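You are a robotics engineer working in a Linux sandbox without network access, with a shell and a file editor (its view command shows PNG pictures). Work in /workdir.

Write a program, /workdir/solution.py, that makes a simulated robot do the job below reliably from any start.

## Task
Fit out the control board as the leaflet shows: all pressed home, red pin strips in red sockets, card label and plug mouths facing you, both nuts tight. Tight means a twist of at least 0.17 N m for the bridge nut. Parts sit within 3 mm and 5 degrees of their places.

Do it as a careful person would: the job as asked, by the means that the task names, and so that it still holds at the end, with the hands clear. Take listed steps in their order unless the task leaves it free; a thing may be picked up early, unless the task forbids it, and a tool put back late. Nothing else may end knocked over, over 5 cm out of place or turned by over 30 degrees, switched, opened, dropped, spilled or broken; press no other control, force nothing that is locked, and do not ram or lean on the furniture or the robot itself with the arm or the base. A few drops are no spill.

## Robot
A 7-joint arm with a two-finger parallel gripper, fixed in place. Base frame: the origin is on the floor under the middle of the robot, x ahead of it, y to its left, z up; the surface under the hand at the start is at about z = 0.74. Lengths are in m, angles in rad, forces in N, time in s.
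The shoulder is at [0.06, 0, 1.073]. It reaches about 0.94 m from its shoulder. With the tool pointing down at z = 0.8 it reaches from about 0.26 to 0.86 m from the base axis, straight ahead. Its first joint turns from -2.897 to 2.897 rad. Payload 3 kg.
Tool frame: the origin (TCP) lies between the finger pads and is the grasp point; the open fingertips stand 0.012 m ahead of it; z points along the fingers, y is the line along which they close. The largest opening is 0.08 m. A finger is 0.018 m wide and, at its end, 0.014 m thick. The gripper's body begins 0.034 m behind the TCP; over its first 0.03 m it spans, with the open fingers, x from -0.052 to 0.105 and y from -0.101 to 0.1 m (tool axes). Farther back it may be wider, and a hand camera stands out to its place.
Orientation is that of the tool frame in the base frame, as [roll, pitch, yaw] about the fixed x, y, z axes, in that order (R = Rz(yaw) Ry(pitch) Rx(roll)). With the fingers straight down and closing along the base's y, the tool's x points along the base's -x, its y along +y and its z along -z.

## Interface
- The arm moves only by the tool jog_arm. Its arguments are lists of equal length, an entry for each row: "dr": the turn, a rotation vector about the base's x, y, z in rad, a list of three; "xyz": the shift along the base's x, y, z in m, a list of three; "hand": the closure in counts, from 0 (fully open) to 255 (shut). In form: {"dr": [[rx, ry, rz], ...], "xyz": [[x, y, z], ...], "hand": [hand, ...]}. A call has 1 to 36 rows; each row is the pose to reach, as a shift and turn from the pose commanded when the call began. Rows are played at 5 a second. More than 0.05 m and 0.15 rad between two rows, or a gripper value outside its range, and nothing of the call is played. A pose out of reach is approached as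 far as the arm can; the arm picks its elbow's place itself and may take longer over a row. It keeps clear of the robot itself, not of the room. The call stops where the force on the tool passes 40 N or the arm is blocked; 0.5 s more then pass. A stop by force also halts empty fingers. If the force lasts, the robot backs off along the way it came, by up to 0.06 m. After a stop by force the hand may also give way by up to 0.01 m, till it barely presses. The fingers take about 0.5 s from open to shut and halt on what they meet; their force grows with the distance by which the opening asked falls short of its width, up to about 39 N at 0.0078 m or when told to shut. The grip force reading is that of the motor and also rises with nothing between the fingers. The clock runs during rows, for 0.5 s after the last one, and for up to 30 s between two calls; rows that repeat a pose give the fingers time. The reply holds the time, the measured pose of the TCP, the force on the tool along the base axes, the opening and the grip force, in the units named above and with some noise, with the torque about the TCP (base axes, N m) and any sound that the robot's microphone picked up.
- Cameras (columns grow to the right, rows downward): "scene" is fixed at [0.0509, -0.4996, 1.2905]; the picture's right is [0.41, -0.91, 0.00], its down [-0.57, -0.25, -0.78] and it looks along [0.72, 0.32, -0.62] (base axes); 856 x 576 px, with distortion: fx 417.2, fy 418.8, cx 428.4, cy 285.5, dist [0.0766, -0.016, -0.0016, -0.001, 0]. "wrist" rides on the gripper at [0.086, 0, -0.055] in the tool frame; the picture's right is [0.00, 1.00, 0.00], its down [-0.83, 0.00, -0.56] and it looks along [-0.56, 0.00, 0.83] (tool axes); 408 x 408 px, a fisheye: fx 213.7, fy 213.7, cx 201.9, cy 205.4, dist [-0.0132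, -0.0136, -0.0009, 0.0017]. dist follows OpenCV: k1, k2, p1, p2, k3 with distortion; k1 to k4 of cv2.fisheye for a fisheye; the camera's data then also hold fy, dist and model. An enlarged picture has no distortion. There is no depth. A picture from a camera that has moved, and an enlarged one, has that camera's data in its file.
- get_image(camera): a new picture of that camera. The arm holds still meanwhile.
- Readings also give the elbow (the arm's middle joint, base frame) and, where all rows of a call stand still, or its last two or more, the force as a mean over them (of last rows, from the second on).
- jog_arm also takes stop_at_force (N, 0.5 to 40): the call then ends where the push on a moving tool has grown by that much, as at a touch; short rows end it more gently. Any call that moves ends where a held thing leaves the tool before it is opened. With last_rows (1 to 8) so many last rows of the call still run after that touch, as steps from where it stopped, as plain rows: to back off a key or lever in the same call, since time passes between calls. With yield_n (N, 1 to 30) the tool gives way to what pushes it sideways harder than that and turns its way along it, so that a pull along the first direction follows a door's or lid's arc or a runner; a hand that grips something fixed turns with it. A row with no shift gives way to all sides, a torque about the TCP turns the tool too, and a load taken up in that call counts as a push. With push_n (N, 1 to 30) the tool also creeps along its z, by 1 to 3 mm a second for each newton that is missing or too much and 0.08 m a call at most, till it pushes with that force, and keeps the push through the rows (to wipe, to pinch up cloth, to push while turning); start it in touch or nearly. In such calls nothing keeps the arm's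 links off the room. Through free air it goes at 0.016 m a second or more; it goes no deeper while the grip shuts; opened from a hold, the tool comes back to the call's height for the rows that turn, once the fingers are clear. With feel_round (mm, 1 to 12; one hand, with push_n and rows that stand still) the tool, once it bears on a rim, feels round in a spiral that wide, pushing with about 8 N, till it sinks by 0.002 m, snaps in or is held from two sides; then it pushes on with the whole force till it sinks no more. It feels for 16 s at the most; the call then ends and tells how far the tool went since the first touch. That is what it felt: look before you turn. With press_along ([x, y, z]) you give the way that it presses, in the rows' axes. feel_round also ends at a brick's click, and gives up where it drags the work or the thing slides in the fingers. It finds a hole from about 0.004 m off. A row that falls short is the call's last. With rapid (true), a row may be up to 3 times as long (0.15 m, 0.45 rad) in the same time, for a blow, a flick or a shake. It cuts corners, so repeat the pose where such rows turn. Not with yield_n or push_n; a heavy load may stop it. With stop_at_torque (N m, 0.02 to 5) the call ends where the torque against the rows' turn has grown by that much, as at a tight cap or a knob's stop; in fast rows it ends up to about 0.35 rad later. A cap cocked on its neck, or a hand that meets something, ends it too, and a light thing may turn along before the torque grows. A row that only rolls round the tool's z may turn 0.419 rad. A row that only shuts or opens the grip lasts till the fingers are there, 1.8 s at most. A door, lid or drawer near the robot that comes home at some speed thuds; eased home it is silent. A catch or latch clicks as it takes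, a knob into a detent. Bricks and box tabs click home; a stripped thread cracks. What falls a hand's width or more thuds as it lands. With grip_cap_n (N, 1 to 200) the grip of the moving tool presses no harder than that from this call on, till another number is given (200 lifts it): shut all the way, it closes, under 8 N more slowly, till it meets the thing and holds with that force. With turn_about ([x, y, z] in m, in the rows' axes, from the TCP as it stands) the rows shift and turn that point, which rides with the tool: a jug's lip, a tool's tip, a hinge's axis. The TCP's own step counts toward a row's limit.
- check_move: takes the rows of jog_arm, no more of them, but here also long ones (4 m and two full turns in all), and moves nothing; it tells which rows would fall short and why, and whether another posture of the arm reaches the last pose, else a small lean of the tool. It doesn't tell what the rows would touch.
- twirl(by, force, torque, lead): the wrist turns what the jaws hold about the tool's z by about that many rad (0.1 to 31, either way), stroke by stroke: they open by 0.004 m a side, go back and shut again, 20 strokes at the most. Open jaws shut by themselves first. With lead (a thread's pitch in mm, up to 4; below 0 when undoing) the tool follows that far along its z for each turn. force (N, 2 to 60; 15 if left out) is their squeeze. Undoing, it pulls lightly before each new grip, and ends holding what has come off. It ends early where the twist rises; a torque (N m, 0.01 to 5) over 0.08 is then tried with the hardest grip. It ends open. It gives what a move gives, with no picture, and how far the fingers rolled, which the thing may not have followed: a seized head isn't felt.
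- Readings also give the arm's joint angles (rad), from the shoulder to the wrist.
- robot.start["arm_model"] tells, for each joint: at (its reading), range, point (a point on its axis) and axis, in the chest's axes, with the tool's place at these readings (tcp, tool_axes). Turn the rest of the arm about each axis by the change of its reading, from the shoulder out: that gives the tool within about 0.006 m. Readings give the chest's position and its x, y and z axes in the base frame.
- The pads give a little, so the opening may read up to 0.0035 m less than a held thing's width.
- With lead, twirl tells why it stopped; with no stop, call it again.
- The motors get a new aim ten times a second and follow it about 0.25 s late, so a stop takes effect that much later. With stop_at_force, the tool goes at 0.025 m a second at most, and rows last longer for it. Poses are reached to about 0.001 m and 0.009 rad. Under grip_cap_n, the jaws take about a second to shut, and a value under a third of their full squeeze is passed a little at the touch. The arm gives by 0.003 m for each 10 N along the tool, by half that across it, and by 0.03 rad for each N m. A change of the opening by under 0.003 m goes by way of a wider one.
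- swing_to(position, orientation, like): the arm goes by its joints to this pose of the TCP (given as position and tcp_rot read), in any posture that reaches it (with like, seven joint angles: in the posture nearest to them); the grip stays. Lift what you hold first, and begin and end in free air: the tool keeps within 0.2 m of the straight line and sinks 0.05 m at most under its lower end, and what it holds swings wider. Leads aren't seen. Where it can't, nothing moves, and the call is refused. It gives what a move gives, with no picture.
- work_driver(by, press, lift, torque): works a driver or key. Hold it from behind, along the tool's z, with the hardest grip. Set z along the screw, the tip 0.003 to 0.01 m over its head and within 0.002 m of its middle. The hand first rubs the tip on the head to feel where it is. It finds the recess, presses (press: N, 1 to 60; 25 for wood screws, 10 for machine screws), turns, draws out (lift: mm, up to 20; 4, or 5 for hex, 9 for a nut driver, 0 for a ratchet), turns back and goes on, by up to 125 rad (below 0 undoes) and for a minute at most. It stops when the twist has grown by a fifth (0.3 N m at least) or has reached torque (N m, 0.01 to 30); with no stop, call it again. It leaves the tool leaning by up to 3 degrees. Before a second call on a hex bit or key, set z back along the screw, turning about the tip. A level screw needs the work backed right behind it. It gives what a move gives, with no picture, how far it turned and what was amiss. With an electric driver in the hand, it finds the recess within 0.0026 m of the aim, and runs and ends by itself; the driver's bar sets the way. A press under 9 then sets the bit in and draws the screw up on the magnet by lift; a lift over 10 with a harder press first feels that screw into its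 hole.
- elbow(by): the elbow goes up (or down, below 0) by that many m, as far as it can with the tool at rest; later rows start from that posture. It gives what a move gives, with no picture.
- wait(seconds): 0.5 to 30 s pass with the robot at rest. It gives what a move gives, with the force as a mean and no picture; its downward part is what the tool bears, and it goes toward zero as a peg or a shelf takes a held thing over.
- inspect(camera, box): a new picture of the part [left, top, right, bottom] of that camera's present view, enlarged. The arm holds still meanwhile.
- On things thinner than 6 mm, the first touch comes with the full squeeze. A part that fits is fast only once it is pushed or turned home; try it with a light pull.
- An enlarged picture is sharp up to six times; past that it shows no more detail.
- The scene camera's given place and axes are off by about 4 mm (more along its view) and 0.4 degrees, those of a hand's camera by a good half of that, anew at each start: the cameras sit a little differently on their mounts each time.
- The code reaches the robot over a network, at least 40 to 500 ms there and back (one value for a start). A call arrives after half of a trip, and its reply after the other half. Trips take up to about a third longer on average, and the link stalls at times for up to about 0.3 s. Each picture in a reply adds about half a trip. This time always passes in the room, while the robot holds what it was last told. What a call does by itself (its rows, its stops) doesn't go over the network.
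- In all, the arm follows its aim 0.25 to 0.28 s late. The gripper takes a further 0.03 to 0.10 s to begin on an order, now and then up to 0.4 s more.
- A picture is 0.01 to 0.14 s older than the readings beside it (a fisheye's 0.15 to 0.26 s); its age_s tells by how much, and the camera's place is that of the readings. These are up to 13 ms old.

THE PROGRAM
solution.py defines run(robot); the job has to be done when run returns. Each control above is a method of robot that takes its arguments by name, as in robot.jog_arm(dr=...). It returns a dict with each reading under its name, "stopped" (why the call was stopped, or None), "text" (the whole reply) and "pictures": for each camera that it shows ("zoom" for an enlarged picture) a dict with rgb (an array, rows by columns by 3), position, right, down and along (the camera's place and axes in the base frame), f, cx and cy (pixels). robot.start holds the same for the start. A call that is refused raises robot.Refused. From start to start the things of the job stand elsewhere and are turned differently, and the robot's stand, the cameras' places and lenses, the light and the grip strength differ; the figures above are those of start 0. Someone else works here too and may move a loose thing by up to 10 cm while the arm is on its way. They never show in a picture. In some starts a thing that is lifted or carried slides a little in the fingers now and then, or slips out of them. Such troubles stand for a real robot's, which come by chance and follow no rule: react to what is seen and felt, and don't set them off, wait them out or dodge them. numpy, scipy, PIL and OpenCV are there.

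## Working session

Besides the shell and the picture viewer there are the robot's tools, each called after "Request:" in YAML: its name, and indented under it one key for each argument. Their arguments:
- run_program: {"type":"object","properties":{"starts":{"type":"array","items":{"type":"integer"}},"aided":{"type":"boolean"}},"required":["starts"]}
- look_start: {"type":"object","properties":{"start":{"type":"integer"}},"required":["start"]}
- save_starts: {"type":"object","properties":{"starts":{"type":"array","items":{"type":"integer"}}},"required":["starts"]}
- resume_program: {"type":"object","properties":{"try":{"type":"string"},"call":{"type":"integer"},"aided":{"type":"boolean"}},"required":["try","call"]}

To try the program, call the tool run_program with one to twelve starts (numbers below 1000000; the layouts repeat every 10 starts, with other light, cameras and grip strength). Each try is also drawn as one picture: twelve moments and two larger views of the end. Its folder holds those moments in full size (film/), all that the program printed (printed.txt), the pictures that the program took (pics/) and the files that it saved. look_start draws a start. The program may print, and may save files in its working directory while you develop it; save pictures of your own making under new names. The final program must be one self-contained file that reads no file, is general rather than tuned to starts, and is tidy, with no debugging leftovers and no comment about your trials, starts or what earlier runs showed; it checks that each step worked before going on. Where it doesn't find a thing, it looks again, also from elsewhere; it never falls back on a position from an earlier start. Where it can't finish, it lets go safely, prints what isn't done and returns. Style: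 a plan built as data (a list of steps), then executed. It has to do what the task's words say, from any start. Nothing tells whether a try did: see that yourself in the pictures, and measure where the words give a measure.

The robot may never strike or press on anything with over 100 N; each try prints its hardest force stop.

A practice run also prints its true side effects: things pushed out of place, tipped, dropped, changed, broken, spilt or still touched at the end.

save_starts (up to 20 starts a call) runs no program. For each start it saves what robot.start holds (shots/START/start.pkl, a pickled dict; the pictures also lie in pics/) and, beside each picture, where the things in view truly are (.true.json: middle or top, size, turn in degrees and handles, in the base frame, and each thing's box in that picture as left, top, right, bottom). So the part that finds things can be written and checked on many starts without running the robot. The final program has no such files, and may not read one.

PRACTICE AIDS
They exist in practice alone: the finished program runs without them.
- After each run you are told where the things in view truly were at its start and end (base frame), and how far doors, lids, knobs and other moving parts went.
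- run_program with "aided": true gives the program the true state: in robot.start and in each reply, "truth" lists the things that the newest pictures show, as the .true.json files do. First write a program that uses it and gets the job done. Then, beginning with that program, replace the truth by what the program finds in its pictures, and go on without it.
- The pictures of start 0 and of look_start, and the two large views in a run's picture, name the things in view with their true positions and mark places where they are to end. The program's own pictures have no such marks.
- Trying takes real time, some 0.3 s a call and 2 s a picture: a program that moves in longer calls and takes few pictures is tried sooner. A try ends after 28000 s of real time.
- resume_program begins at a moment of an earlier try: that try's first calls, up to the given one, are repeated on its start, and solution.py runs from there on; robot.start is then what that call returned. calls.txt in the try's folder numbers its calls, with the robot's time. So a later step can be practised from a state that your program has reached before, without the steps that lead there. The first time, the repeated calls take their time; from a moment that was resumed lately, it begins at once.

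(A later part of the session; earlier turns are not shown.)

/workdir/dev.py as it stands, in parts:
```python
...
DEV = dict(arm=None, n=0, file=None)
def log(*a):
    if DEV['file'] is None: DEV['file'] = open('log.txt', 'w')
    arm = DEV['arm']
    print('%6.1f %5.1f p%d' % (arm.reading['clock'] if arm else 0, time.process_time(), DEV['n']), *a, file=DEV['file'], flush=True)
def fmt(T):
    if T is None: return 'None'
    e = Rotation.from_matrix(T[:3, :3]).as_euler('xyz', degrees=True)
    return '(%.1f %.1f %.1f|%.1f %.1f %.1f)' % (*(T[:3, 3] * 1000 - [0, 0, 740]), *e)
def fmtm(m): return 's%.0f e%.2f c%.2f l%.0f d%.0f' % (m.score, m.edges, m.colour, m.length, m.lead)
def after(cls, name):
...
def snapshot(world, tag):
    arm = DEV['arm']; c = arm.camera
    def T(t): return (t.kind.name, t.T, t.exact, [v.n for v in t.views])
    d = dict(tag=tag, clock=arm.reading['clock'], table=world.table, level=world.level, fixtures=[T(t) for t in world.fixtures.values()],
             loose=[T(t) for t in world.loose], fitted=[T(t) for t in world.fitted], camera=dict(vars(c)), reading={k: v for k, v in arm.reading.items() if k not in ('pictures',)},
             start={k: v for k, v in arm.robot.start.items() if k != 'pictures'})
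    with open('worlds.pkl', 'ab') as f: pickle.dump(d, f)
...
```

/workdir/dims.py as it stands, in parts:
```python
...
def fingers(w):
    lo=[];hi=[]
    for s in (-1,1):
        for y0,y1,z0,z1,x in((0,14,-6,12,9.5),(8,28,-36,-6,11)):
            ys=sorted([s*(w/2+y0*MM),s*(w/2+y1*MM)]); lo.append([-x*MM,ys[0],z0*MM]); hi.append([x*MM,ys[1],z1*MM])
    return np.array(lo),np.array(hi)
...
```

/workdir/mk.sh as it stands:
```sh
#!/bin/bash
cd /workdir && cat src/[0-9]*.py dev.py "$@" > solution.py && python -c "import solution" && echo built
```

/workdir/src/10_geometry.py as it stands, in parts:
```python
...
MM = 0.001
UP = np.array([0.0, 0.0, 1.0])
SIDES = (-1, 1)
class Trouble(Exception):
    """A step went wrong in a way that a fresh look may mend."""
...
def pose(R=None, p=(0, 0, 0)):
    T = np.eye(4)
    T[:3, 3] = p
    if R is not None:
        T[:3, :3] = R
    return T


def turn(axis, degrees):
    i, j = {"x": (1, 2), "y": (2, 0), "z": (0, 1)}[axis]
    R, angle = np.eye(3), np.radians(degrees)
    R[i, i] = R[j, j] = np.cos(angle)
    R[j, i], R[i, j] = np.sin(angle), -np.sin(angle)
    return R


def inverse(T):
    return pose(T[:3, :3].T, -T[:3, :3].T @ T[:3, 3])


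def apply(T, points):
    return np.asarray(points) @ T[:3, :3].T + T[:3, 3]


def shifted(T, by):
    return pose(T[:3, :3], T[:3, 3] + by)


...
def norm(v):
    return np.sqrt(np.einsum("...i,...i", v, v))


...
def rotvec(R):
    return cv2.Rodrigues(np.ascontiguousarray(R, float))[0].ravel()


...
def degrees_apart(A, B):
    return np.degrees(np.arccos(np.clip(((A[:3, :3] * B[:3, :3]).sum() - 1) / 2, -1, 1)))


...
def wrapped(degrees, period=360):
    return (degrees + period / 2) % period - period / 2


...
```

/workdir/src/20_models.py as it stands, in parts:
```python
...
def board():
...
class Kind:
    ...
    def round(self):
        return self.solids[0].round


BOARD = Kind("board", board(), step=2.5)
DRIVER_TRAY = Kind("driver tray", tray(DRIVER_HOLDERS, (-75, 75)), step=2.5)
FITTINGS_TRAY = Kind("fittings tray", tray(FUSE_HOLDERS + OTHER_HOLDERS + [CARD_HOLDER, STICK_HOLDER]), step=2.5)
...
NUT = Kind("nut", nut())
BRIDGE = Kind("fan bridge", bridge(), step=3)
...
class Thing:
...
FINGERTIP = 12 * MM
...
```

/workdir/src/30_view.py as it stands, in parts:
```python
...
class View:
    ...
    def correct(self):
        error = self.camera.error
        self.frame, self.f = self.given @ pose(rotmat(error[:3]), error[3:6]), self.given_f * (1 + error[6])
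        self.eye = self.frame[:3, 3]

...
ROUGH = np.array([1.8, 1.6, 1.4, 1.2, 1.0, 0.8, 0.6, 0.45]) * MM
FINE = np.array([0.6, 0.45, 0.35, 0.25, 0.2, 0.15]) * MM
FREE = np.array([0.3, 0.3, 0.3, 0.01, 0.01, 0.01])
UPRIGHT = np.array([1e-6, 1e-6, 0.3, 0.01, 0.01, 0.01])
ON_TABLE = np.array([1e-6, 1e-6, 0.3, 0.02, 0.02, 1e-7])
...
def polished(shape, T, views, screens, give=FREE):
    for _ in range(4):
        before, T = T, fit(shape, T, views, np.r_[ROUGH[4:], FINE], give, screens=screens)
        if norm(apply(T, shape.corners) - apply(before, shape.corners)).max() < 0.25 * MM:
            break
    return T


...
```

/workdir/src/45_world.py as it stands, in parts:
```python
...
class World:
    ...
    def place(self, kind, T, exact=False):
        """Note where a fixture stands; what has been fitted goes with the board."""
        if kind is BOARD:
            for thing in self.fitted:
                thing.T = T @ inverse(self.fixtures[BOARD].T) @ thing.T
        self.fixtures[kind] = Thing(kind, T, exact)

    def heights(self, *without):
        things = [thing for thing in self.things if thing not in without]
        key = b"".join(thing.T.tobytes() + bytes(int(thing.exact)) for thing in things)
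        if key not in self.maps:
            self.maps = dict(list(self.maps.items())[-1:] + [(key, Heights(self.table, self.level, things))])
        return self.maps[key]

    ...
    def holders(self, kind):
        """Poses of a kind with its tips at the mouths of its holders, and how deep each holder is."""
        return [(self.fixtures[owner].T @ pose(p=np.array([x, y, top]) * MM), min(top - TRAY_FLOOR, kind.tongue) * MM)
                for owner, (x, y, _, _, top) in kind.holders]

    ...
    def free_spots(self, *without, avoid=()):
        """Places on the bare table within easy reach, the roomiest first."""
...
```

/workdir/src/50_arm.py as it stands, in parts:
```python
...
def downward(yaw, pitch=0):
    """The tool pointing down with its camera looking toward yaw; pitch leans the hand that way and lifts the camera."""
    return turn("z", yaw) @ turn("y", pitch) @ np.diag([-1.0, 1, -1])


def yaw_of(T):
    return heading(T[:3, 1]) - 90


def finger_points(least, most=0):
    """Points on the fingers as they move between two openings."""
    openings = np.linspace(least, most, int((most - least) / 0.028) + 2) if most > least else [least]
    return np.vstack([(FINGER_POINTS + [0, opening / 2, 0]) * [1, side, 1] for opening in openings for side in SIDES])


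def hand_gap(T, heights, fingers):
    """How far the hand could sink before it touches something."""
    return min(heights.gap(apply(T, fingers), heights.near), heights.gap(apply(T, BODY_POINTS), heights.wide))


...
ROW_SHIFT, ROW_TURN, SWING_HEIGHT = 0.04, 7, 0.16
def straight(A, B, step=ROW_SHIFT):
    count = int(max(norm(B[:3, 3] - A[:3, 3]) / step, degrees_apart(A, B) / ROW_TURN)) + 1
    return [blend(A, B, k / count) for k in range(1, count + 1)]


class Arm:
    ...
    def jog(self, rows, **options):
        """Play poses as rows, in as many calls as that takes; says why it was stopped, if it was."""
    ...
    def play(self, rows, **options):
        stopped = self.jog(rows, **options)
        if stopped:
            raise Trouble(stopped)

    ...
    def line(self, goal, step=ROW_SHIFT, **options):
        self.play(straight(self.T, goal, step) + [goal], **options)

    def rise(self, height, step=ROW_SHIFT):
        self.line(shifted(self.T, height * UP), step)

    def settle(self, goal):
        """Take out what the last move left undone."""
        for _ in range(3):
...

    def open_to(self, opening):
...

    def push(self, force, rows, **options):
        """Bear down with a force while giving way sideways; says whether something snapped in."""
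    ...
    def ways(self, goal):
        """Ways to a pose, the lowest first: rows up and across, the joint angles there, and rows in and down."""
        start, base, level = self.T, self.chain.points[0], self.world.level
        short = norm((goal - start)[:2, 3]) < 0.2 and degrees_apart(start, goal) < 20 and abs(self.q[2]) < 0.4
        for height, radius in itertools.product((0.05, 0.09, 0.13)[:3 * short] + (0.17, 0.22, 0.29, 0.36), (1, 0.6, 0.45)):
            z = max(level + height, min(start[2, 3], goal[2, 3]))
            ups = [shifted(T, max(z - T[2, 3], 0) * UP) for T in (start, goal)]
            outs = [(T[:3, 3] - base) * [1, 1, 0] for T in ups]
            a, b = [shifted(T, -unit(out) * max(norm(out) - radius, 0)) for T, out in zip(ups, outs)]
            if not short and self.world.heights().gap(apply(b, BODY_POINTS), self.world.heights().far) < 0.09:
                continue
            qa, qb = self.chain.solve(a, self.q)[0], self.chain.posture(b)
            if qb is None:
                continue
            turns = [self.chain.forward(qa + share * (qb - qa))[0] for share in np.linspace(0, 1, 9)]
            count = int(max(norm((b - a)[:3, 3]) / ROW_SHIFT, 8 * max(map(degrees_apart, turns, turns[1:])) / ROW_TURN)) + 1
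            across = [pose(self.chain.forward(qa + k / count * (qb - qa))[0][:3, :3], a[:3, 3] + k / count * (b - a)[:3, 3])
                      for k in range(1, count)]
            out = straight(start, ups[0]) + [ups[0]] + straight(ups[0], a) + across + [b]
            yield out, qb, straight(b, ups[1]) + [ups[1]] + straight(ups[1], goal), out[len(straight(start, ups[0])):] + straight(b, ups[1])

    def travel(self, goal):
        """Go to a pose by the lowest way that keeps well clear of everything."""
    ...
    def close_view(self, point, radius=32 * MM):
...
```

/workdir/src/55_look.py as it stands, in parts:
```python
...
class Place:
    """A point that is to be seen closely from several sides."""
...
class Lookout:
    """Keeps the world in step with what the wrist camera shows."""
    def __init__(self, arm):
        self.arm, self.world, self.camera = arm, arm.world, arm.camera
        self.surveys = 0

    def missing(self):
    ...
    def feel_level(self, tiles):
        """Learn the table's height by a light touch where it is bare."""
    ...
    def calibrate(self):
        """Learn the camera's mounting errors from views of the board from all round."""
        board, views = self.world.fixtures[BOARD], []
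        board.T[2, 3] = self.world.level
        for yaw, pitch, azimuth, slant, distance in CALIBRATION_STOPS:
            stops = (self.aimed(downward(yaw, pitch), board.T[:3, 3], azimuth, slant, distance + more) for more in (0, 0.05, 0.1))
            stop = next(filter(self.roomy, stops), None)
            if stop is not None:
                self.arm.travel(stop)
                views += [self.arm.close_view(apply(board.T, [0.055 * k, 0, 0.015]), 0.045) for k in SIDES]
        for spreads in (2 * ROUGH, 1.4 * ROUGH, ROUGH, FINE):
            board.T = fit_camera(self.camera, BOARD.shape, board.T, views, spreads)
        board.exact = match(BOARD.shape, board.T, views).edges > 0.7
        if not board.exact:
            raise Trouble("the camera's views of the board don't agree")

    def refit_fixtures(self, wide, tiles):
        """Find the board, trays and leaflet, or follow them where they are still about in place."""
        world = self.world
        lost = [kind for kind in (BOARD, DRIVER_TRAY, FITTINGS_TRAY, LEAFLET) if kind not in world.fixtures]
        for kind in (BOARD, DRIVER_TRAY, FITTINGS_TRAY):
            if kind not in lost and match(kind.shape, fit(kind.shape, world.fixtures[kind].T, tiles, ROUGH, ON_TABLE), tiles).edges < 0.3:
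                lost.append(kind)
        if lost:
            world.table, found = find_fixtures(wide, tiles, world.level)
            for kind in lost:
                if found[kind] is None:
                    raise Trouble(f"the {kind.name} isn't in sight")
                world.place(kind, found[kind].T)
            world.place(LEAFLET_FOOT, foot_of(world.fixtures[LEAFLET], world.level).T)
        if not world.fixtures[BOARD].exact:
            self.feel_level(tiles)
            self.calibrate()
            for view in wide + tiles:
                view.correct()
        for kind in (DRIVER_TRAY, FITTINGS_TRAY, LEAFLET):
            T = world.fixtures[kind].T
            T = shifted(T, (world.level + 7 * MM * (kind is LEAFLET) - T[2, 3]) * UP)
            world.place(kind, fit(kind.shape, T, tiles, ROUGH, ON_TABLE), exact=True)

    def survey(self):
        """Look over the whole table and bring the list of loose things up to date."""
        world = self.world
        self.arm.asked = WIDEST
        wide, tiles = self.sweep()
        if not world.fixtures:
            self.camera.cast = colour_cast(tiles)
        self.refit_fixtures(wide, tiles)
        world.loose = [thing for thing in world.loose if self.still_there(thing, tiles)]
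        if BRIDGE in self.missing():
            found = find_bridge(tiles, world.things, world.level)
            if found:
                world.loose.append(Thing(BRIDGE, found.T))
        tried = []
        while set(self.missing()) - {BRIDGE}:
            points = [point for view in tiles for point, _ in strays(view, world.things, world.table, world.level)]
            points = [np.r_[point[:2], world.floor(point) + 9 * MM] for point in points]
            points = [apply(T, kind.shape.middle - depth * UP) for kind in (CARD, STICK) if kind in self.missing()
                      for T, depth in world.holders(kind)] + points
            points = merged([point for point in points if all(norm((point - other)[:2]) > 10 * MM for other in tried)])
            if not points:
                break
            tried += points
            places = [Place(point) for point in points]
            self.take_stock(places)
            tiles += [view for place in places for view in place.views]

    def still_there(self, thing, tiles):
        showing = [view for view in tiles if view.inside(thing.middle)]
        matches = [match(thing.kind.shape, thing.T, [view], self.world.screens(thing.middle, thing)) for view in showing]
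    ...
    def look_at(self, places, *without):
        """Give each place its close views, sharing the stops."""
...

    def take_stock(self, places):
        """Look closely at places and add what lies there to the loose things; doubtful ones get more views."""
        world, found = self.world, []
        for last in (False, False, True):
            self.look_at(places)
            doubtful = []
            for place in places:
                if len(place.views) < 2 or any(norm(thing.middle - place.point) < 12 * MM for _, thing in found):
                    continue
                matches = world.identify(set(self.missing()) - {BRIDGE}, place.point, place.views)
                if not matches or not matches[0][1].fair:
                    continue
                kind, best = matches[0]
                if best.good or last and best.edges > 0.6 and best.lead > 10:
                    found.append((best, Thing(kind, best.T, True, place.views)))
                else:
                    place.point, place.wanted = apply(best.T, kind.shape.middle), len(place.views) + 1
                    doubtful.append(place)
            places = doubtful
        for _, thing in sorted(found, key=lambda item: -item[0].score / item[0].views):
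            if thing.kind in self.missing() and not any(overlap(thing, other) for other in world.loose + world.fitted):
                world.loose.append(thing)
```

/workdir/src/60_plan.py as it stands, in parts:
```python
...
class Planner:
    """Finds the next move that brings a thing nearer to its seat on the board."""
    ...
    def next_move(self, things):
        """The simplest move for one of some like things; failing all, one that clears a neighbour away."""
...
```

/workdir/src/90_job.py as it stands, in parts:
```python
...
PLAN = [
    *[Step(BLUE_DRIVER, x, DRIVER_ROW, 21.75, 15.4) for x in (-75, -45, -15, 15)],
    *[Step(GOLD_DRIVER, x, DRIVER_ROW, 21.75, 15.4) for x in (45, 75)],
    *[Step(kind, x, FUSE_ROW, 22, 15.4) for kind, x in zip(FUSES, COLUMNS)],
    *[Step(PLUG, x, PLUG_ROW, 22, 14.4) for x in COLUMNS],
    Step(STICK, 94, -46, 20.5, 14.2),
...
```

```bash
cd /workdir && cat > src/70_hands.py <<'EOF'


# ---------------------------------------------------------------- handling things

APPROACH, HOVER = 30 * MM, 12 * MM
LIGHT, FIRM = 4, 18     # N
FEELERS = np.array([(0, 0, 0), (0, 1, 0), (0, -1, 0), (1, 0, 0), (-1, 0, 0), (0, 2, 0), (0, -2, 0), (2, 0, 0), (-2, 0, 0)]) * 0.9 * MM
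IN_HAND = np.array([1e-6, 0.02, 1e-6, 1e-7, 1e-7, 0.005])


class Handler:
    """Takes things, sets them down and presses them in, checking each part of that."""

    def __init__(self, arm):
        self.arm, self.world = arm, arm.world
        self.taken = None   # the move that brought the load into the hand

    def tool_for(self, T):
        """The tool's pose that gives the load a pose."""
        return T @ inverse(self.arm.load.T)

    def carried(self):
        return Thing(self.arm.load.kind, self.arm.T @ self.arm.load.T)

    def come_over(self, move):
        """Stand above a thing and see that it is still there; gives the small correction to its place."""
        arm, thing, shape = self.arm, move.thing, move.thing.kind.shape
        arm.asked = move.opening
        arm.travel(shifted(move.start @ move.pinch.G, APPROACH * UP))
        screens = self.world.screens(thing.middle, thing)
        view = arm.close_view(thing.middle, min(shape.radius + 10 * MM, 0.06))
        T = fit(shape, thing.T, thing.views + [view], FINE, UPRIGHT, screens=screens)
        seen = match(shape, T, [view], screens)
        self.world.loose.remove(thing)
        if seen.length > 40 and seen.edges < 0.45 or norm(apply(T, shape.middle) - thing.middle) > 1.5 * MM:
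            raise Trouble(f"the {thing.kind.name} isn't where it was")
        return T @ inverse(thing.T)

    def descend(self, goal, slack):
        """Go straight down to a pose, feeling for anything in the way higher than slack above it."""
        arm = self.arm
        arm.settle(shifted(goal, max(arm.T[2, 3] - goal[2, 3], 0) * UP))
        stopped = arm.jog(straight(arm.T, goal, 2.5 * MM) + [goal], stop_at_force=LIGHT)
        if stopped and arm.T[2, 3] - goal[2, 3] > slack:
            raise Trouble(f"something is in the hand's way: {stopped}")
        return not stopped

    def take(self, move):
        arm, kind, G = self.arm, move.thing.kind, move.pinch.G
        start = self.come_over(move) @ move.start
        if self.descend(start @ G, 2 * MM):
            arm.settle(start @ G)
        arm.open_to(0)
        if not max(0.6 * move.pinch.width - 1.5 * MM, 0.7 * MM) < arm.opening < move.pinch.width + 2 * MM:
            arm.open_to(move.opening)
            raise Trouble(f"the grip on the {kind.name} failed")
        off = inverse(arm.T) @ start @ G
        arm.load = Thing(kind, pose(turn("y", np.degrees(rotvec(off[:3, :3])[1])), off[:3, 3] * [1, 0, 1]) @ inverse(G))
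        self.taken = move
        arm.rise(APPROACH, 4 * MM)

    def drag(self, move):
        arm = self.arm
        tool = self.come_over(move) @ move.start @ move.pinch.G
        self.descend(shifted(tool, MM * UP), 2 * MM)
        arm.push(LIGHT, 8)
        arm.play(straight(arm.T, shifted(arm.T, (move.goal - move.start)[:3, 3]), 2.5 * MM), push_n=LIGHT)
        arm.push(1, 6)
        arm.rise(APPROACH, 4 * MM)

    def release(self):
        self.arm.open_to(self.taken.pinch.width + 2 * RELEASE)
        self.arm.load = None
        self.arm.rise(APPROACH, 4 * MM)

    def set_down(self, goal):
        arm = self.arm
        arm.travel(shifted(self.tool_for(goal), APPROACH * UP))
        self.descend(shifted(self.tool_for(goal), 1.5 * MM * UP), 12 * MM)
        arm.push(2, 8)
        self.release()

    def check_load(self, view):
        """Follow a thing that has slid down or swung in the fingers."""
        arm, load = self.arm, self.carried()
        shape, closing = load.kind.shape, arm.T[:3, 1]
        axes = np.c_[np.cross(closing, UP), closing, UP]
        T = fit(shape, load.T, [view], np.r_[ROUGH, FINE], IN_HAND, axes)
        if match(shape, T, [view]).edges < 0.45:
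            raise Trouble(f"the {load.kind.name} doesn't sit right in the fingers")
        if norm(apply(T, shape.middle) - load.middle) > MM or degrees_apart(T, load.T) > 3:
            arm.load.T = inverse(arm.T) @ T

    def check_fixture(self, fixture, view):
        """See that a board or tray has stayed in place."""
        load, shape = self.carried(), fixture.kind.shape
        screens = self.world.screens(load.middle, fixture) + [(load.T, *load.kind.shape.core)]
        T = fit(shape, fixture.T, [view], np.r_[ROUGH[3:], FINE], ON_TABLE * [1, 1, 1e-5, 1, 1, 1], screens=screens)
        if match(shape, T, [view], screens).edges < 0.4 or norm((T - fixture.T)[:3, 3]) > 1.2 * MM:
            fixture.exact = False
            raise Trouble(f"the {fixture.kind.name} isn't where it was")

    def enter(self, seat, depth, enough, fixture=None):
        """Feel the load into an opening whose mouth is depth above its seat, till it has sunk far enough."""
        arm, mouth = self.arm, shifted(seat, depth * UP)
        arm.travel(self.tool_for(shifted(mouth, HOVER * UP)))
        view = arm.close_view(self.carried().middle - 0.5 * HOVER * UP, min(arm.load.kind.shape.radius + 16 * MM, 0.06))
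        self.check_load(view)
        if fixture:
            self.check_fixture(fixture, view)
        for feeler in FEELERS:
            above = self.tool_for(shifted(mouth, mouth[:3, :3] @ feeler * [1, 1, 0] + 1.5 * MM * UP))
            if self.descend(above, 6 * MM):
                arm.settle(above)
            arm.push(LIGHT, 8 + int(enough / MM))
            if mouth[2, 3] - self.carried().T[2, 3] > enough:
                return
            arm.push(1, 4)
            arm.rise(3 * MM, MM)
        raise Trouble(f"the {arm.load.kind.name} doesn't go in")

    def press_home(self, seat, depth):
        arm = self.arm
        self.enter(seat, depth, 0.6 * MM, self.world.fixtures[BOARD])
        snapped = arm.push(FIRM, 12)
        arm.push(2, 8)
        self.release()
        return snapped

    def tighten(self):
        arm = self.arm
        for _ in range(8):
            arm.reading = arm.robot.twirl(by=25, force=15, torque=NUT_TORQUE, lead=1)
            arm.asked, arm.load = arm.opening, None
            if "torque asked" in str(arm.reading["stopped"]):
                break
        arm.rise(APPROACH, 4 * MM)

    def put_back(self):
        """Empty the hand where its load came from, or failing that right below."""
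        arm, move = self.arm, self.taken
        if arm.load and arm.opening > 0.5 * MM:
            try:
                arm.rise(APPROACH, 4 * MM)
                if move.thing.kind.holders and move.thing.tilt < 45:
                    self.enter(move.start, 6 * MM, 3 * MM)
                    self.release()
                else:
                    self.set_down(move.start)
            except Trouble:
                arm.jog(straight(arm.T, shifted(arm.T, (self.world.level - arm.T[2, 3]) * UP), 4 * MM), stop_at_force=LIGHT)
                self.release()
        arm.load = None
        arm.jog(straight(arm.T, shifted(arm.T, APPROACH * UP), 4 * MM))
EOF
python - <<'EOF'
p='/workdir/src/90_job.py'; s=open(p).read()
s+='''NUT_TORQUE = 0.3
MOVES_PER_STEP = 12


class Job:
    def __init__(self, robot):
        self.world = World()
        self.arm = Arm(robot, self.world)
        self.lookout, self.handler = Lookout(self.arm), Handler(self.arm)
        self.stale = True   # whether the table needs looking over

    def carry_out(self, step):
        """Work at a step till it is done; says whether it is."""
        for _ in range(MOVES_PER_STEP):
            try:
                if self.advance(step):
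                    return True
            except Trouble as trouble:
                print(f"{step.kind.name}: {trouble}")
                self.stale = True
                self.handler.put_back()
        return False

    def advance(self, step):
        """Make one move toward a step's end; says whether that is reached."""
        world, handler = self.world, self.handler
        if self.stale or not any(thing.kind is step.kind for thing in world.loose):
            self.lookout.survey()
            self.stale = False
        things = [thing for thing in world.loose if thing.kind is step.kind]
        if not things:
            raise Trouble("not in sight")
        for thing in things:
            if not thing.exact:
                self.lookout.examine(thing)
        seat = world.fixtures[BOARD].T @ pose(p=np.array([step.x, step.y, step.home]) * MM)
        move = Planner(world, self.arm.chain, seat).next_move(things)
        if move is None:
            raise Trouble("no way to take hold of it")
        if move.way == "drag":
            handler.drag(move)
        else:
            handler.take(move)
        if move.way == "socket":
            self.fit(step, move.goal)
            return True
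        if move.way == "holder":
            depth = world.holders(move.thing.kind)[0][1]
            handler.enter(move.goal, depth, depth / 2)
            handler.release()
        elif move.way == "table":
            handler.set_down(move.goal)
        self.lookout.take_stock([Place(apply(move.goal, move.thing.kind.shape.middle))])
        return False

    def fit(self, step, seat):
        handler, depth = self.handler, (step.mouth - step.home) * MM
        if step.kind is NUT:
            handler.enter(seat, depth, 3 * MM, self.world.fixtures[BOARD])
            handler.tighten()
        elif step.kind is BRIDGE:
            handler.enter(seat, depth, depth - 3 * MM, self.world.fixtures[BOARD])
            handler.release()
        else:
            handler.press_home(seat, depth)
        self.world.fitted.append(Thing(step.kind, seat, True))


def run(robot):
    job = Job(robot)
    for number, step in enumerate(PLAN):
        if not job.carry_out(step):
            print("Not done:", ", ".join(step.kind.name for step in PLAN[number:]))
            return
    print("The board is fitted out.")
'''
open(p,'w').write(s)

p='/workdir/src/55_look.py'; s=open(p).read()
s=s.replace('''            tiles += [view for place in places for view in place.views]
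''','''            tiles += [view for place in places for view in place.views]
        for tray_thing in (world.fixtures[DRIVER_TRAY], world.fixtures[FITTINGS_TRAY]):
            tray_thing.T = fit(tray_thing.kind.shape, tray_thing.T, tiles, FINE[:3], ON_TABLE)
''')
s=s.replace('''        if not world.fixtures[BOARD].exact:
            self.feel_level(tiles)
            self.calibrate()
            for view in wide + tiles:
                view.correct()
''','''        if not self.calibrated:
            self.feel_level(tiles)
            self.calibrate()
            for view in wide + tiles:
                view.correct()
        elif not world.fixtures[BOARD].exact:
            world.place(BOARD, fit(BOARD.shape, world.fixtures[BOARD].T, tiles, ROUGH, ON_TABLE))
            self.examine(world.fixtures[BOARD])
''')
s=s.replace("        self.surveys = 0\n","        self.surveys, self.calibrated = 0, False\n")
s=s.replace('''        board.exact = match(BOARD.shape, board.T, views).edges > 0.7
''','''        self.calibrated = board.exact = match(BOARD.shape, board.T, views).edges > 0.7
''')
s=s.replace('''    def take_stock(self, places):''','''    def examine(self, thing):
        """Fix the pose of the bridge or the board by close views of both its ends."""
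        shape = thing.kind.shape
        places = [Place(apply(thing.T, [0.075 * side, 0, 0.012]), radius=0.05) for side in SIDES]
        self.look_at(places, thing)
        views = [view for place in places for view in place.views]
        screens = [screen for place in places for screen in self.world.screens(place.point, thing)]
        give = ON_TABLE if thing.kind is BOARD else FREE
        T = polished(shape, fit(shape, thing.T, views, 1.5 * ROUGH, give, screens=screens), views, screens, give)
        if match(shape, T, views, screens).edges < 0.55:
            if thing in self.world.loose:
                self.world.loose.remove(thing)
            raise Trouble(f"the {thing.kind.name} isn't where it was")
        if thing.kind is BOARD:
            self.world.place(BOARD, T, exact=True)
        else:
            thing.T, thing.exact, thing.views = T, True, views

    def take_stock(self, places):''')
open(p,'w').write(s)
p='/workdir/src/50_arm.py'; s=open(p).read()
s=s.replace('[ups[1]] + straight(ups[1], goal), out','[ups[1]] + straight(ups[1], goal, ROW_SHIFT / 2), out')
open(p,'w').write(s)
EOF
cat >> dev.py <<'EOF'
def rel(T):
    B = DEV['arm'].world.fixtures[BOARD].T; L = inverse(B) @ T
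    return '[%.1f %.1f %.1f|%.1f %.1f %.1f]' % (*(L[:3, 3] * 1000), *Rotation.from_matrix(L[:3, :3]).as_euler('xyz', degrees=True))
def showmove(m):
    if m is None: return 'NONE'
    W0 = m.start @ m.pinch.G; W1 = m.goal @ m.pinch.G; p = lambda W: np.degrees(np.arcsin(W[2, 0]))
    return '%s %s %s -> %s [%s y%.0f p%.0f>y%.0f p%.0f a%.0f w%.1f o%.1f c%.1f]' % (m.way, m.thing.kind.name, fmt(m.thing.T), np.round(m.goal[:2, 3] * 1000), 'xyz'[np.abs(m.pinch.G[:3, 1]).argmax()], wrapped(yaw_of(W0)), p(W0), wrapped(yaw_of(W1)), p(W1), m.pinch.area, m.pinch.width * 1000, m.opening * 1000, m.cost)
@after(Planner, 'next_move')
def _(self, r, things):
    log('MOVE', showmove(r))
    if not DEV.get('offline'): snapshot(self.world, 'move')
_match = match
def match(*a, **k):
    DEV['m'] = _match(*a, **k); return DEV['m']
def wrap(cls, name, note):
    old = getattr(cls, name)
    def new(self, *a, **k):
        pre = dict(load=DEV['arm'].load and DEV['arm'].load.T.copy(), T=DEV['arm'].T)
        try: r = old(self, *a, **k)
        except Trouble as t:
            log('TROUBLE in', name, str(t)[:150], fmtm(DEV['m']) if 'm' in DEV else ''); raise
        note(self, r, pre, *a, **k); return r
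    setattr(cls, name, new)
wrap(Handler, 'come_over', lambda s, r, pre, m: log(' over', fmtm(DEV['m']), np.round((apply(r, m.thing.middle) - m.thing.middle) * 1000, 2), '%.1f' % degrees_apart(r, pose())))
wrap(Handler, 'descend', lambda s, r, pre, goal, slack: r or log(' descend stopped %.1f above' % (1000 * (s.arm.T - goal)[2, 3]), s.arm.reading['ft_force']))
wrap(Handler, 'take', lambda s, r, pre, m: log(' took %.1f' % (s.arm.opening * 1000), np.round((s.arm.load.T @ m.pinch.G)[:3, 3] * 1000, 2)))
def _load(s, r, pre, view):
    m = DEV['m']; d = inverse(s.arm.T @ pre['load']) @ m.T; c = s.arm.load.kind.shape.middle
    log(' load', fmtm(m), np.round((apply(m.T, c) - apply(s.arm.T @ pre['load'], c)) * 1000, 2), '%.1f' % np.degrees(rotvec(d[:3, :3]) @ pre['load'][1, :3]), 'ADOPTED' * (not np.allclose(pre['load'], s.arm.load.T)))
wrap(Handler, 'check_load', _load)
wrap(Handler, 'check_fixture', lambda s, r, pre, f, view: log(' fixture', fmtm(DEV['m']), np.round((inverse(f.T) @ DEV['m'].T)[:2, 3] * 1000, 2)))
def _push(s, r, pre, force, rows, **o):
    log('  push', force, o or '', (rel(s.T @ s.load.T) if s.load else rel(s.T)) if BOARD in s.world.fixtures else '', 'd', np.round((s.T - pre['T'])[:3, 3] * 1000, 1), s.reading['ft_force'], s.reading.get('heard') or '')
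wrap(Arm, 'push', _push)
for _n in ('enter', 'set_down', 'drag', 'put_back', 'release'): wrap(Handler, _n, lambda *a, **k: None)
wrap(Lookout, 'examine', lambda s, r, pre, t: log('examined', t.kind.name, fmtm(DEV['m']), fmt(t.T)))
class Spy:
    def __init__(s, robot): s.r = robot
    def __getattr__(s, n):
        f = getattr(s.r, n)
        if n not in ('twirl',): return f
        def g(**k):
            r = f(**k); log(' twirl', k, 'z %.1f' % (r['position'][2] * 1000 - 740), r.get('fingers rolled'), r.get('strokes'), r['moment'], 'q7 %.2f' % r['joint angles'][6], r.get('heard') or '', str(r['stopped'])[:90]); return r
        return g
_run = run
def run(robot):
    try: _run(Spy(robot))
    except Exception: traceback.print_exc(); log(traceback.format_exc())
    snapshot(DEV['arm'].world, 'end'); print(round(DEV['arm'].reading['clock']), 's', round(time.process_time()), 'cpu', DEV['n'], 'pics')
EOF
cat > t_touch.py <<'EOF'
_survey = Lookout.survey
def survey(self):
    first = not self.calibrated
    _survey(self)
    if first:
        arm, W = self.arm, self.world; arm.asked = 0
        B, F, D = (W.fixtures[k].T for k in (BOARD, FITTINGS_TRAY, DRIVER_TRAY))
        for name, T, p in (('chip', B, (30, -2, 14.5)), ('drv', B, (-15, 40, 21.75)), ('fuse', B, (-56, -4, 22)), ('plug', B, (-56, -46, 22)), ('usb', B, (94, -46, 20.5)), ('card', B, (88, -2, 24.9)), ('radio', B, (55, -42, 21.6)), ('relay', B, (16, -44, 22.1)),
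                           ('holder', D, (0, 10, 12.5)), ('floor', D, (0, -70, 4)), ('table', pose(p=next(W.free_spots())), (0, 0, 0))):
            P = apply(T, np.array(p) * MM); G = pose(downward(wrapped(yaw_of(B) + 90, 180)), P + FINGERTIP * UP)
            if hand_gap(G, W.heights(), finger_points(0)) < -1.5 * MM: log('skip', name); continue
            arm.travel(shifted(G, 10 * MM * UP)); arm.line(shifted(G, 2 * MM * UP), 3 * MM); arm.push(3, 10)
            log('TOUCH', name, '%.2f' % (1000 * (arm.T[2, 3] - FINGERTIP - 0.3 * MM - P[2])), 'level %.4f' % W.level); arm.rise(.02)
Lookout.survey = survey
PLAN[:] = [PLAN[k] for k in (0, 1, 4, 6, 7, 9, 12, 13, 14, 15)]
EOF
./mk.sh t_touch.py
```

```text
built
```

```bash
cd /workdir && (python -m pyflakes solution.py 2>&1 | head -5); cat > /tmp/undef.py <<'EOF'
import ast,builtins,sys,symtable
src=open('/workdir/solution.py').read(); top=symtable.symtable(src,'s','exec'); g={s.get_name() for s in top.get_symbols() if s.is_assigned() or s.is_imported() or s.is_namespace()}
def walk(t):
    for s in t.get_symbols():
        if s.is_global() and s.is_referenced() and s.get_name() not in g and not hasattr(builtins,s.get_name()): print('undefined',s.get_name(),'in',t.get_name())
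    for c in t.get_children(): walk(c)
walk(top)
EOF
python /tmp/undef.py
```

```text
python3.13: No module named pyflakes
```

Request:
run_program:
  starts: [13]

```text
start 13: the program ran to its end; ended at 2639 s after 1399 calls; force stops 2, the hardest at 44 N; side effects: none; picture: runs/022_start13/film.png
truly, at the start (base frame, m): control board middle [0.669, -0.003, 0.77], turned -86.0 degrees; fan bridge middle [0.518, 0.321, 0.758], turned -28.0 degrees; blue stepper driver middle [0.555, 0.147, 0.751], turned 0.0 degrees; blue stepper driver middle [0.737, 0.301, 0.758], turned -132.0 degrees; blue stepper driver middle [0.784, 0.09, 0.751], turned -14.0 degrees; blue stepper driver middle [0.675, 0.459, 0.751], turned 69.0 degrees; gold stepper driver middle [0.555, -0.01, 0.751], turned -131.0 degrees; gold stepper driver middle [0.558, 0.107, 0.751], turned 117.0 degrees; red fuse middle [0.624, -0.208, 0.746], turned 70.0 degrees; blue fuse middle [0.451, -0.244, 0.742], turned 139.0 degrees; terminal plug middle [0.768, -0.228, 0.755], turned -75.0 degrees; terminal plug middle [0.504, -0.305, 0.751], turned -27.0 degrees; terminal plug middle [0.622, -0.249, 0.755], turned 33.0 degrees; plug-in relay middle [0.403, -0.327, 0.755], turned -146.0 degrees; radio module middle [0.633, -0.475, 0.748], turned 4.0 degrees; memory card middle [0.582, -0.317, 0.76], turned -90.0 degrees
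truly, at the end (base frame, m): control board middle [0.67, -0.005, 0.77], turned -87.0 degrees; fan bridge middle [0.459, 0.254, 0.747], turned -64.0 degrees; blue stepper driver middle [0.554, 0.148, 0.751], turned 0.0 degrees; blue stepper driver middle [0.755, 0.311, 0.761], turned -135.0 degrees; blue stepper driver middle [0.708, 0.042, 0.766], turned -87.0 degrees; blue stepper driver middle [0.706, 0.072, 0.766], turned -87.0 degrees; gold stepper driver middle [0.712, -0.048, 0.766], turned -87.0 degrees; gold stepper driver middle [0.557, 0.105, 0.751], turned 116.0 degrees; red fuse middle [0.661, 0.084, 0.764], turned 93.0 degrees; blue fuse middle [0.663, 0.051, 0.764], turned 93.0 degrees; terminal plug middle [0.619, 0.082, 0.764], turned -87.0 degrees; terminal plug middle [0.622, -0.254, 0.755], turned 33.0 degrees; plug-in relay middle [0.622, -0.025, 0.768], turned 94.0 degrees; radio module middle [0.631, -0.063, 0.762], turned -87.0 degrees; memory card middle [0.692, -0.098, 0.757], turned -85.0 degrees; memory stick middle [0.629, -0.102, 0.772], turned -87.0 degrees
blue driver: stopped in row 8: the force on the tool passed its limit at 44 N (the readings are from after the stop); the commanded pose is now the measured one
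blue driver: the board isn't where it was
blue driver: stopped in row 1: the force on the tool passed its limit at 40 N (the readings are from after the stop); the commanded pose is now the measured one
gold driver: the gold driver isn't where it was
gold driver: the gold driver doesn't go in
red fuse: the red fuse isn't where it was
radio module: the radio module doesn't go in
The board is fitted out.
2639 s 216 cpu 371 pics
```

```bash
cd /workdir && grep -v identify runs/022_start13/log.txt | cut -c1-175 | head -90
```

```text
  12.6   1.8 p5 swing [-0. -0.  0. -0. -0.  0.  0.]
  22.9   2.0 p10 swing [-0.19 -0.    0.19  0.01  0.01 -0.01 -0.01]
  45.7   2.7 p21 swing [ 0.01 -0.   -0.02  0.    0.01 -0.   -0.01]
  47.0   2.9 p24 swept 1
  72.5  19.4 p24 swing [-0.05 -0.    0.05  0.    0.03 -0.   -0.02]
  79.5  19.4 p24   push 3  [-170.3 -267.9 12.2|-179.8 -0.1 -93.8] d [  0.    0.2 -13.9] [-1.9, 2.1, 3.3] 
  86.7  19.5 p24 travel (659.3 -114.1 146.6|180.0 0.0 180.0) err 2.3 [ 0.17  0.   -0.17  0.01  0.1  -0.   -0.07]
  92.3  19.7 p26 travel (659.3 111.1 146.6|180.0 0.0 180.0) err 2.5 [ 0.06  0.   -0.07 -0.01  0.05  0.01 -0.04]
 100.1  19.8 p28 travel (680.8 -1.5 67.8|180.0 -25.0 180.0) err 3.7 [ 0.08 -0.   -0.1   0.01  0.07 -0.01 -0.03]
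 133.1  20.4 p36 swing [ 0.   -0.   -0.    0.   -0.   -0.    0.01]
 134.8  20.4 p36 travel (586.0 -5.4 130.9|180.0 0.0 90.0) err 2.3 [ 0.    0.   -0.   -0.01  0.01  0.   -0.01]
 134.8  24.0 p38 calibrated [-0.7 -2.  -2.   0.4  0.9  2.4  2.3] (669.4 -2.8 -0.1|-0.0 0.0 -86.0)
 173.0  33.4 p50 travel (602.9 -432.2 125.5|-180.0 0.0 179.9) err 2.2 [ 0.15  0.   -0.18  0.01  0.15 -0.   -0.09]
 185.9  33.9 p54 travel (495.5 -316.7 143.1|-180.0 0.0 -120.2) err 2.6 [-0.03 -0.    0.03 -0.   -0.01  0.01  0.01]
 204.9  34.5 p62 travel (672.8 -331.8 147.1|-180.0 0.0 -179.8) err 2.5 [ 0.02 -0.   -0.02  0.    0.01 -0.   -0.  ]
 218.3  35.0 p65 travel (781.7 -352.2 118.0|-180.0 0.0 -120.0) err 2.0 [-0.04 -0.02  0.09  0.03 -0.09 -0.01  0.04]
 230.9  35.4 p67 travel (753.1 169.1 118.0|180.0 0.0 180.0) err 2.0 [-0.03 -0.    0.04  0.01 -0.03 -0.01  0.02]
 241.6  35.7 p70 travel (570.0 114.7 118.0|180.0 0.0 180.0) err 2.5 [-0.07  0.    0.06  0.   -0.04 -0.01  0.03]
 255.7  36.2 p75 travel (705.6 388.1 122.0|180.0 0.0 180.0) err 2.0 [-0.12  0.    0.17  0.01 -0.15 -0.01  0.07]
 270.9  69.7 p82 surveyed; missing []
 307.4  69.8 p82 travel (669.5 -32.9 36.4|180.0 0.0 -176.0) err 3.5 [-0.08  0.01  0.08 -0.   -0.09 -0.    0.07]
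 311.8  69.8 p82   push 3  [30.4 -1.3 26.0|-180.0 0.0 -89.9] d [-0.5  0.3 -3.7] [-0.9, 0.1, 4.9] 
 311.8  69.8 p82 TOUCH chip -0.80 level 0.7399
 322.2  69.9 p82   push 3  [-16.6 40.5 33.0|-179.9 -0.2 -90.4] d [-0.4  0.  -1.2] [-0.8, -0.1, 4.3] 
 322.2  69.9 p82 TOUCH drv -1.05 level 0.7399
 327.6  70.0 p82 travel (661.6 52.8 43.9|180.0 0.0 -176.0) err 4.5 [-0.09  0.01  0.09 -0.01 -0.11 -0.    0.07]
 332.0  70.0 p82   push 3  [-55.8 -4.4 33.3|-179.9 -0.2 -90.0] d [-0.2  0.  -4.2] [-1.2, -0.4, 3.3] 
 332.0  70.0 p82 TOUCH fuse -1.00 level 0.7399
 337.2  70.1 p82 travel (619.7 49.9 43.9|180.0 0.0 -176.0) err 2.1 [-0.1   0.    0.09 -0.   -0.09  0.    0.06]
 341.8  70.1 p82   push 3  [-56.2 -46.9 33.5|-179.9 0.0 -90.0] d [-0.4  0.  -1.3] [0.6, -0.1, 2.2] 
 341.8  70.1 p82 TOUCH plug -0.80 level 0.7399
 347.5  70.2 p82 travel (630.0 -99.8 42.4|180.0 0.0 -176.0) err 3.2 [-0.04  0.01  0.04 -0.01 -0.06 -0.    0.05]
 351.9  70.2 p82   push 3  [94.8 -45.8 31.7|-179.9 -0.1 -90.0] d [-0.9  0.3 -3. ] [-1.0, -0.6, 2.9] 
 351.9  70.2 p82 TOUCH usb -1.10 level 0.7399
 361.9  70.3 p82   push 3  [89.2 -3.5 36.6|180.0 0.0 -90.0] d [-0.1 -0.1 -2.4] [-1.3, 0.3, 4.3] 
 361.9  70.3 p82 TOUCH card -0.60 level 0.7399
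 367.1  70.4 p82 travel (631.3 -60.6 43.5|180.0 0.0 -176.0) err 2.9 [-0.06  0.01  0.06 -0.01 -0.05  0.01  0.03]
 371.7  70.4 p82   push 3  [53.3 -41.8 32.9|180.0 0.0 -90.0] d [-0.3 -0.1 -3.6] [-1.3, -0.5, 2.2] 
 371.7  70.4 p82 TOUCH radio -1.00 level 0.7399
 376.8  70.5 p82 travel (626.6 -21.8 44.0|180.0 0.0 -176.0) err 2.2 [-0.06  0.    0.05 -0.01 -0.07  0.    0.04]
 381.4  70.5 p82   push 3  [15.8 -43.8 33.5|180.0 0.0 -90.0] d [-0.1 -0.4 -3.9] [-1.5, 0.5, 5.2] 
 381.4  70.5 p82 TOUCH relay -0.90 level 0.7399
 395.2  70.5 p82   push 3  [-286.1 10.6 25.0|-179.8 0.0 -90.0] d [-0.3 -0.1 -2.2] [0.1, 0.2, 2.9] 
 395.2  70.5 p82 TOUCH holder 0.20 level 0.7399
 396.5  70.5 p82 skip floor
 403.3  70.6 p82 travel (420.0 70.0 21.9|180.0 0.0 -176.0) err 3.5 [-0.05 -0.    0.02  0.   -0.12 -0.    0.08]
 408.1  70.6 p82   push 3  [-90.7 -243.4 12.6|180.0 0.0 -90.1] d [ 0.7  0.2 -1.4] [-1.5, 0.4, 3.0] 
 408.1  70.6 p82 TOUCH table 0.30 level 0.7399
 409.5  72.2 p82 MOVE socket blue driver (675.1 458.9 0.8|0.3 -0.1 69.1) -> [704.  75.] [y y69 p-0>y-86 p0 a110 w12.5 o25.4 c0.0]
 418.1  72.3 p82 travel (675.1 458.8 52.7|-180.0 0.1 -110.9) err 3.2 [-0.16  0.04  0.27 -0.03 -0.29  0.03  0.12]
 418.1  72.4 p83  over s188 e0.96 c0.97 l254 dinf [-0.04  0.02  0.04] 0.1
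 431.7  72.4 p83  took 11.3 [-0.4   0.    0.18]
 441.9  72.7 p84  load s115 e0.90 c1.00 l169 dinf [ 0.    0.   -0.58] 6.5 ADOPTED
 441.9  72.8 p84  fixture s642 e0.85 c0.70 l719 dinf [0.13 0.15]
 456.4  72.9 p84   push 4  [-74.9 40.1 19.9|0.4 0.0 -0.0] d [-0.3  0.2 -3.5] [-0.7, 0.0, 3.1] 
 459.6  72.9 p84   push 18  [-76.4 40.2 15.8|0.4 0.1 0.0] d [ 0.   1.5 -4.1] [0.0, 0.6, 17.6] snap
 462.1  72.9 p84   push 2  [-76.5 40.2 15.9|0.1 0.2 -0.0] d [0.1 0.  0.1] [-1.1, 0.5, 2.9] 
 466.9  74.0 p84 MOVE socket blue driver (737.8 301.1 7.6|1.2 0.3 -131.7) -> [706.  45.] [y y48 p-0>y94 p-0 a110 w12.5 o25.6 c0.0]
 476.6  74.4 p85  over s153 e0.82 c0.95 l253 dinf [-0.07  0.04  0.08] 0.5
 494.9  74.4 p85  took 11.1 [-0.3  0.  -0.2]
 500.6  74.5 p85 TROUBLE in travel stopped in row 8: the force on the tool passed its limit at 44 N (the readings are from after the stop); the commanded pose is now the measu
 500.6  74.5 p85 TROUBLE in enter stopped in row 8: the force on the tool passed its limit at 44 N (the readings are from after the stop); the commanded pose is now the measur
 519.6  74.5 p85   push 2  [-297.4 89.2 10.1|0.1 0.1 -45.7] d [0.  0.1 0.1] [-1.3, 0.8, 2.8] 
 550.4  75.1 p95 swing [ 0.1   0.   -0.1  -0.   -0.01  0.01  0.01]
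 573.0  75.8 p106 swing [-0.02  0.    0.02  0.   -0.   -0.   -0.  ]
 575.2  75.8 p106 travel (690.0 484.0 359.9|180.0 0.0 180.0) err 27.6 None
 575.2  76.0 p109 swept 86
 604.2  86.3 p113 travel (574.2 -262.1 122.0|-180.0 0.0 179.6) err 3.0 [ 0.23  0.   -0.22  0.01  0.14  0.01 -0.1 ]
 613.3  86.6 p116 travel (559.1 -460.0 127.7|180.0 0.0 179.7) err 2.0 [ 0.22  0.02 -0.26  0.    0.21  0.01 -0.13]
 613.3  90.2 p117 surveyed; missing []
 613.3  90.4 p117 MOVE socket blue driver (783.9 89.7 1.1|-0.0 0.0 -14.2) -> [706.  45.] [y y-14 p0>y-86 p0 a110 w12.5 o25.4 c0.0]
 625.1  90.5 p117 travel (783.9 89.7 53.0|180.0 -0.0 165.8) err 4.7 [ 0.08 -0.   -0.1   0.02  0.11 -0.01 -0.05]
 625.1  90.7 p118  over s184 e0.95 c0.93 l255 dinf [ 0.06  0.06 -0.02] 0.1
 643.2  90.7 p118  took 11.1 [ 0.96  0.   -0.12]
 649.2  90.8 p118 swing [ 0.01  0.   -0.01 -0.    0.    0.    0.  ]
 651.7  90.9 p119  load s131 e0.94 c0.98 l172 dinf [ 0.    0.   -0.28] 5.4 ADOPTED
 651.7  91.1 p119 TROUBLE in check_fixture the board isn't where it was s514 e0.84 c0.64 l660 dinf
 651.7  91.1 p119 TROUBLE in enter the board isn't where it was s514 e0.84 c0.64 l660 dinf
 662.0  91.2 p119 travel (783.9 89.8 53.2|-180.0 5.4 165.8) err 2.8 [-0.13  0.01  0.16 -0.   -0.2   0.02  0.11]
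 672.6  91.3 p119   push 2  [-85.6 120.5 1.4|-0.1 0.1 71.5] d [ 0.3 -0.1 -1.7] [-0.7, 0.1, 3.1] 
 687.9  91.3 p119 swing [-0.04 -0.    0.04  0.    0.01 -0.   -0.  ]
 698.3  91.6 p124 swing [ 0.   -0.   -0.    0.   -0.01 -0.    0.01]
 708.3  91.9 p129 swing [ 0.03  0.   -0.03  0.    0.01  0.   -0.  ]
 731.4  92.6 p140 swing [-0.01  0.    0.01 -0.   -0.    0.01  0.  ]
 732.7  92.7 p143 swept 120
 742.8  95.4 p143 travel (638.6 -9.4 121.0|180.0 0.0 180.0) err 2.3 [ 0.14  0.01 -0.14 -0.01  0.09  0.01 -0.07]
 754.1  96.5 p147 examined board s10380 e0.92 c0.89 l5510 dinf (670.6 -5.6 -0.1|-0.0 0.0 -86.6)
 775.9 104.4 p151 surveyed; missing []
 775.9 104.5 p151 MOVE socket blue driver (555.0 146.9 0.8|0.6 -0.3 -0.6) -> [708.  42.] [y y-1 p-0>y-87 p0 a100 w12.5 o21.5 c0.9]
 786.6 104.7 p151 travel (554.9 146.8 53.2|-180.0 0.3 179.4) err 2.3 [-0.07  0.    0.06 -0.   -0.07 -0.01  0.05]
```

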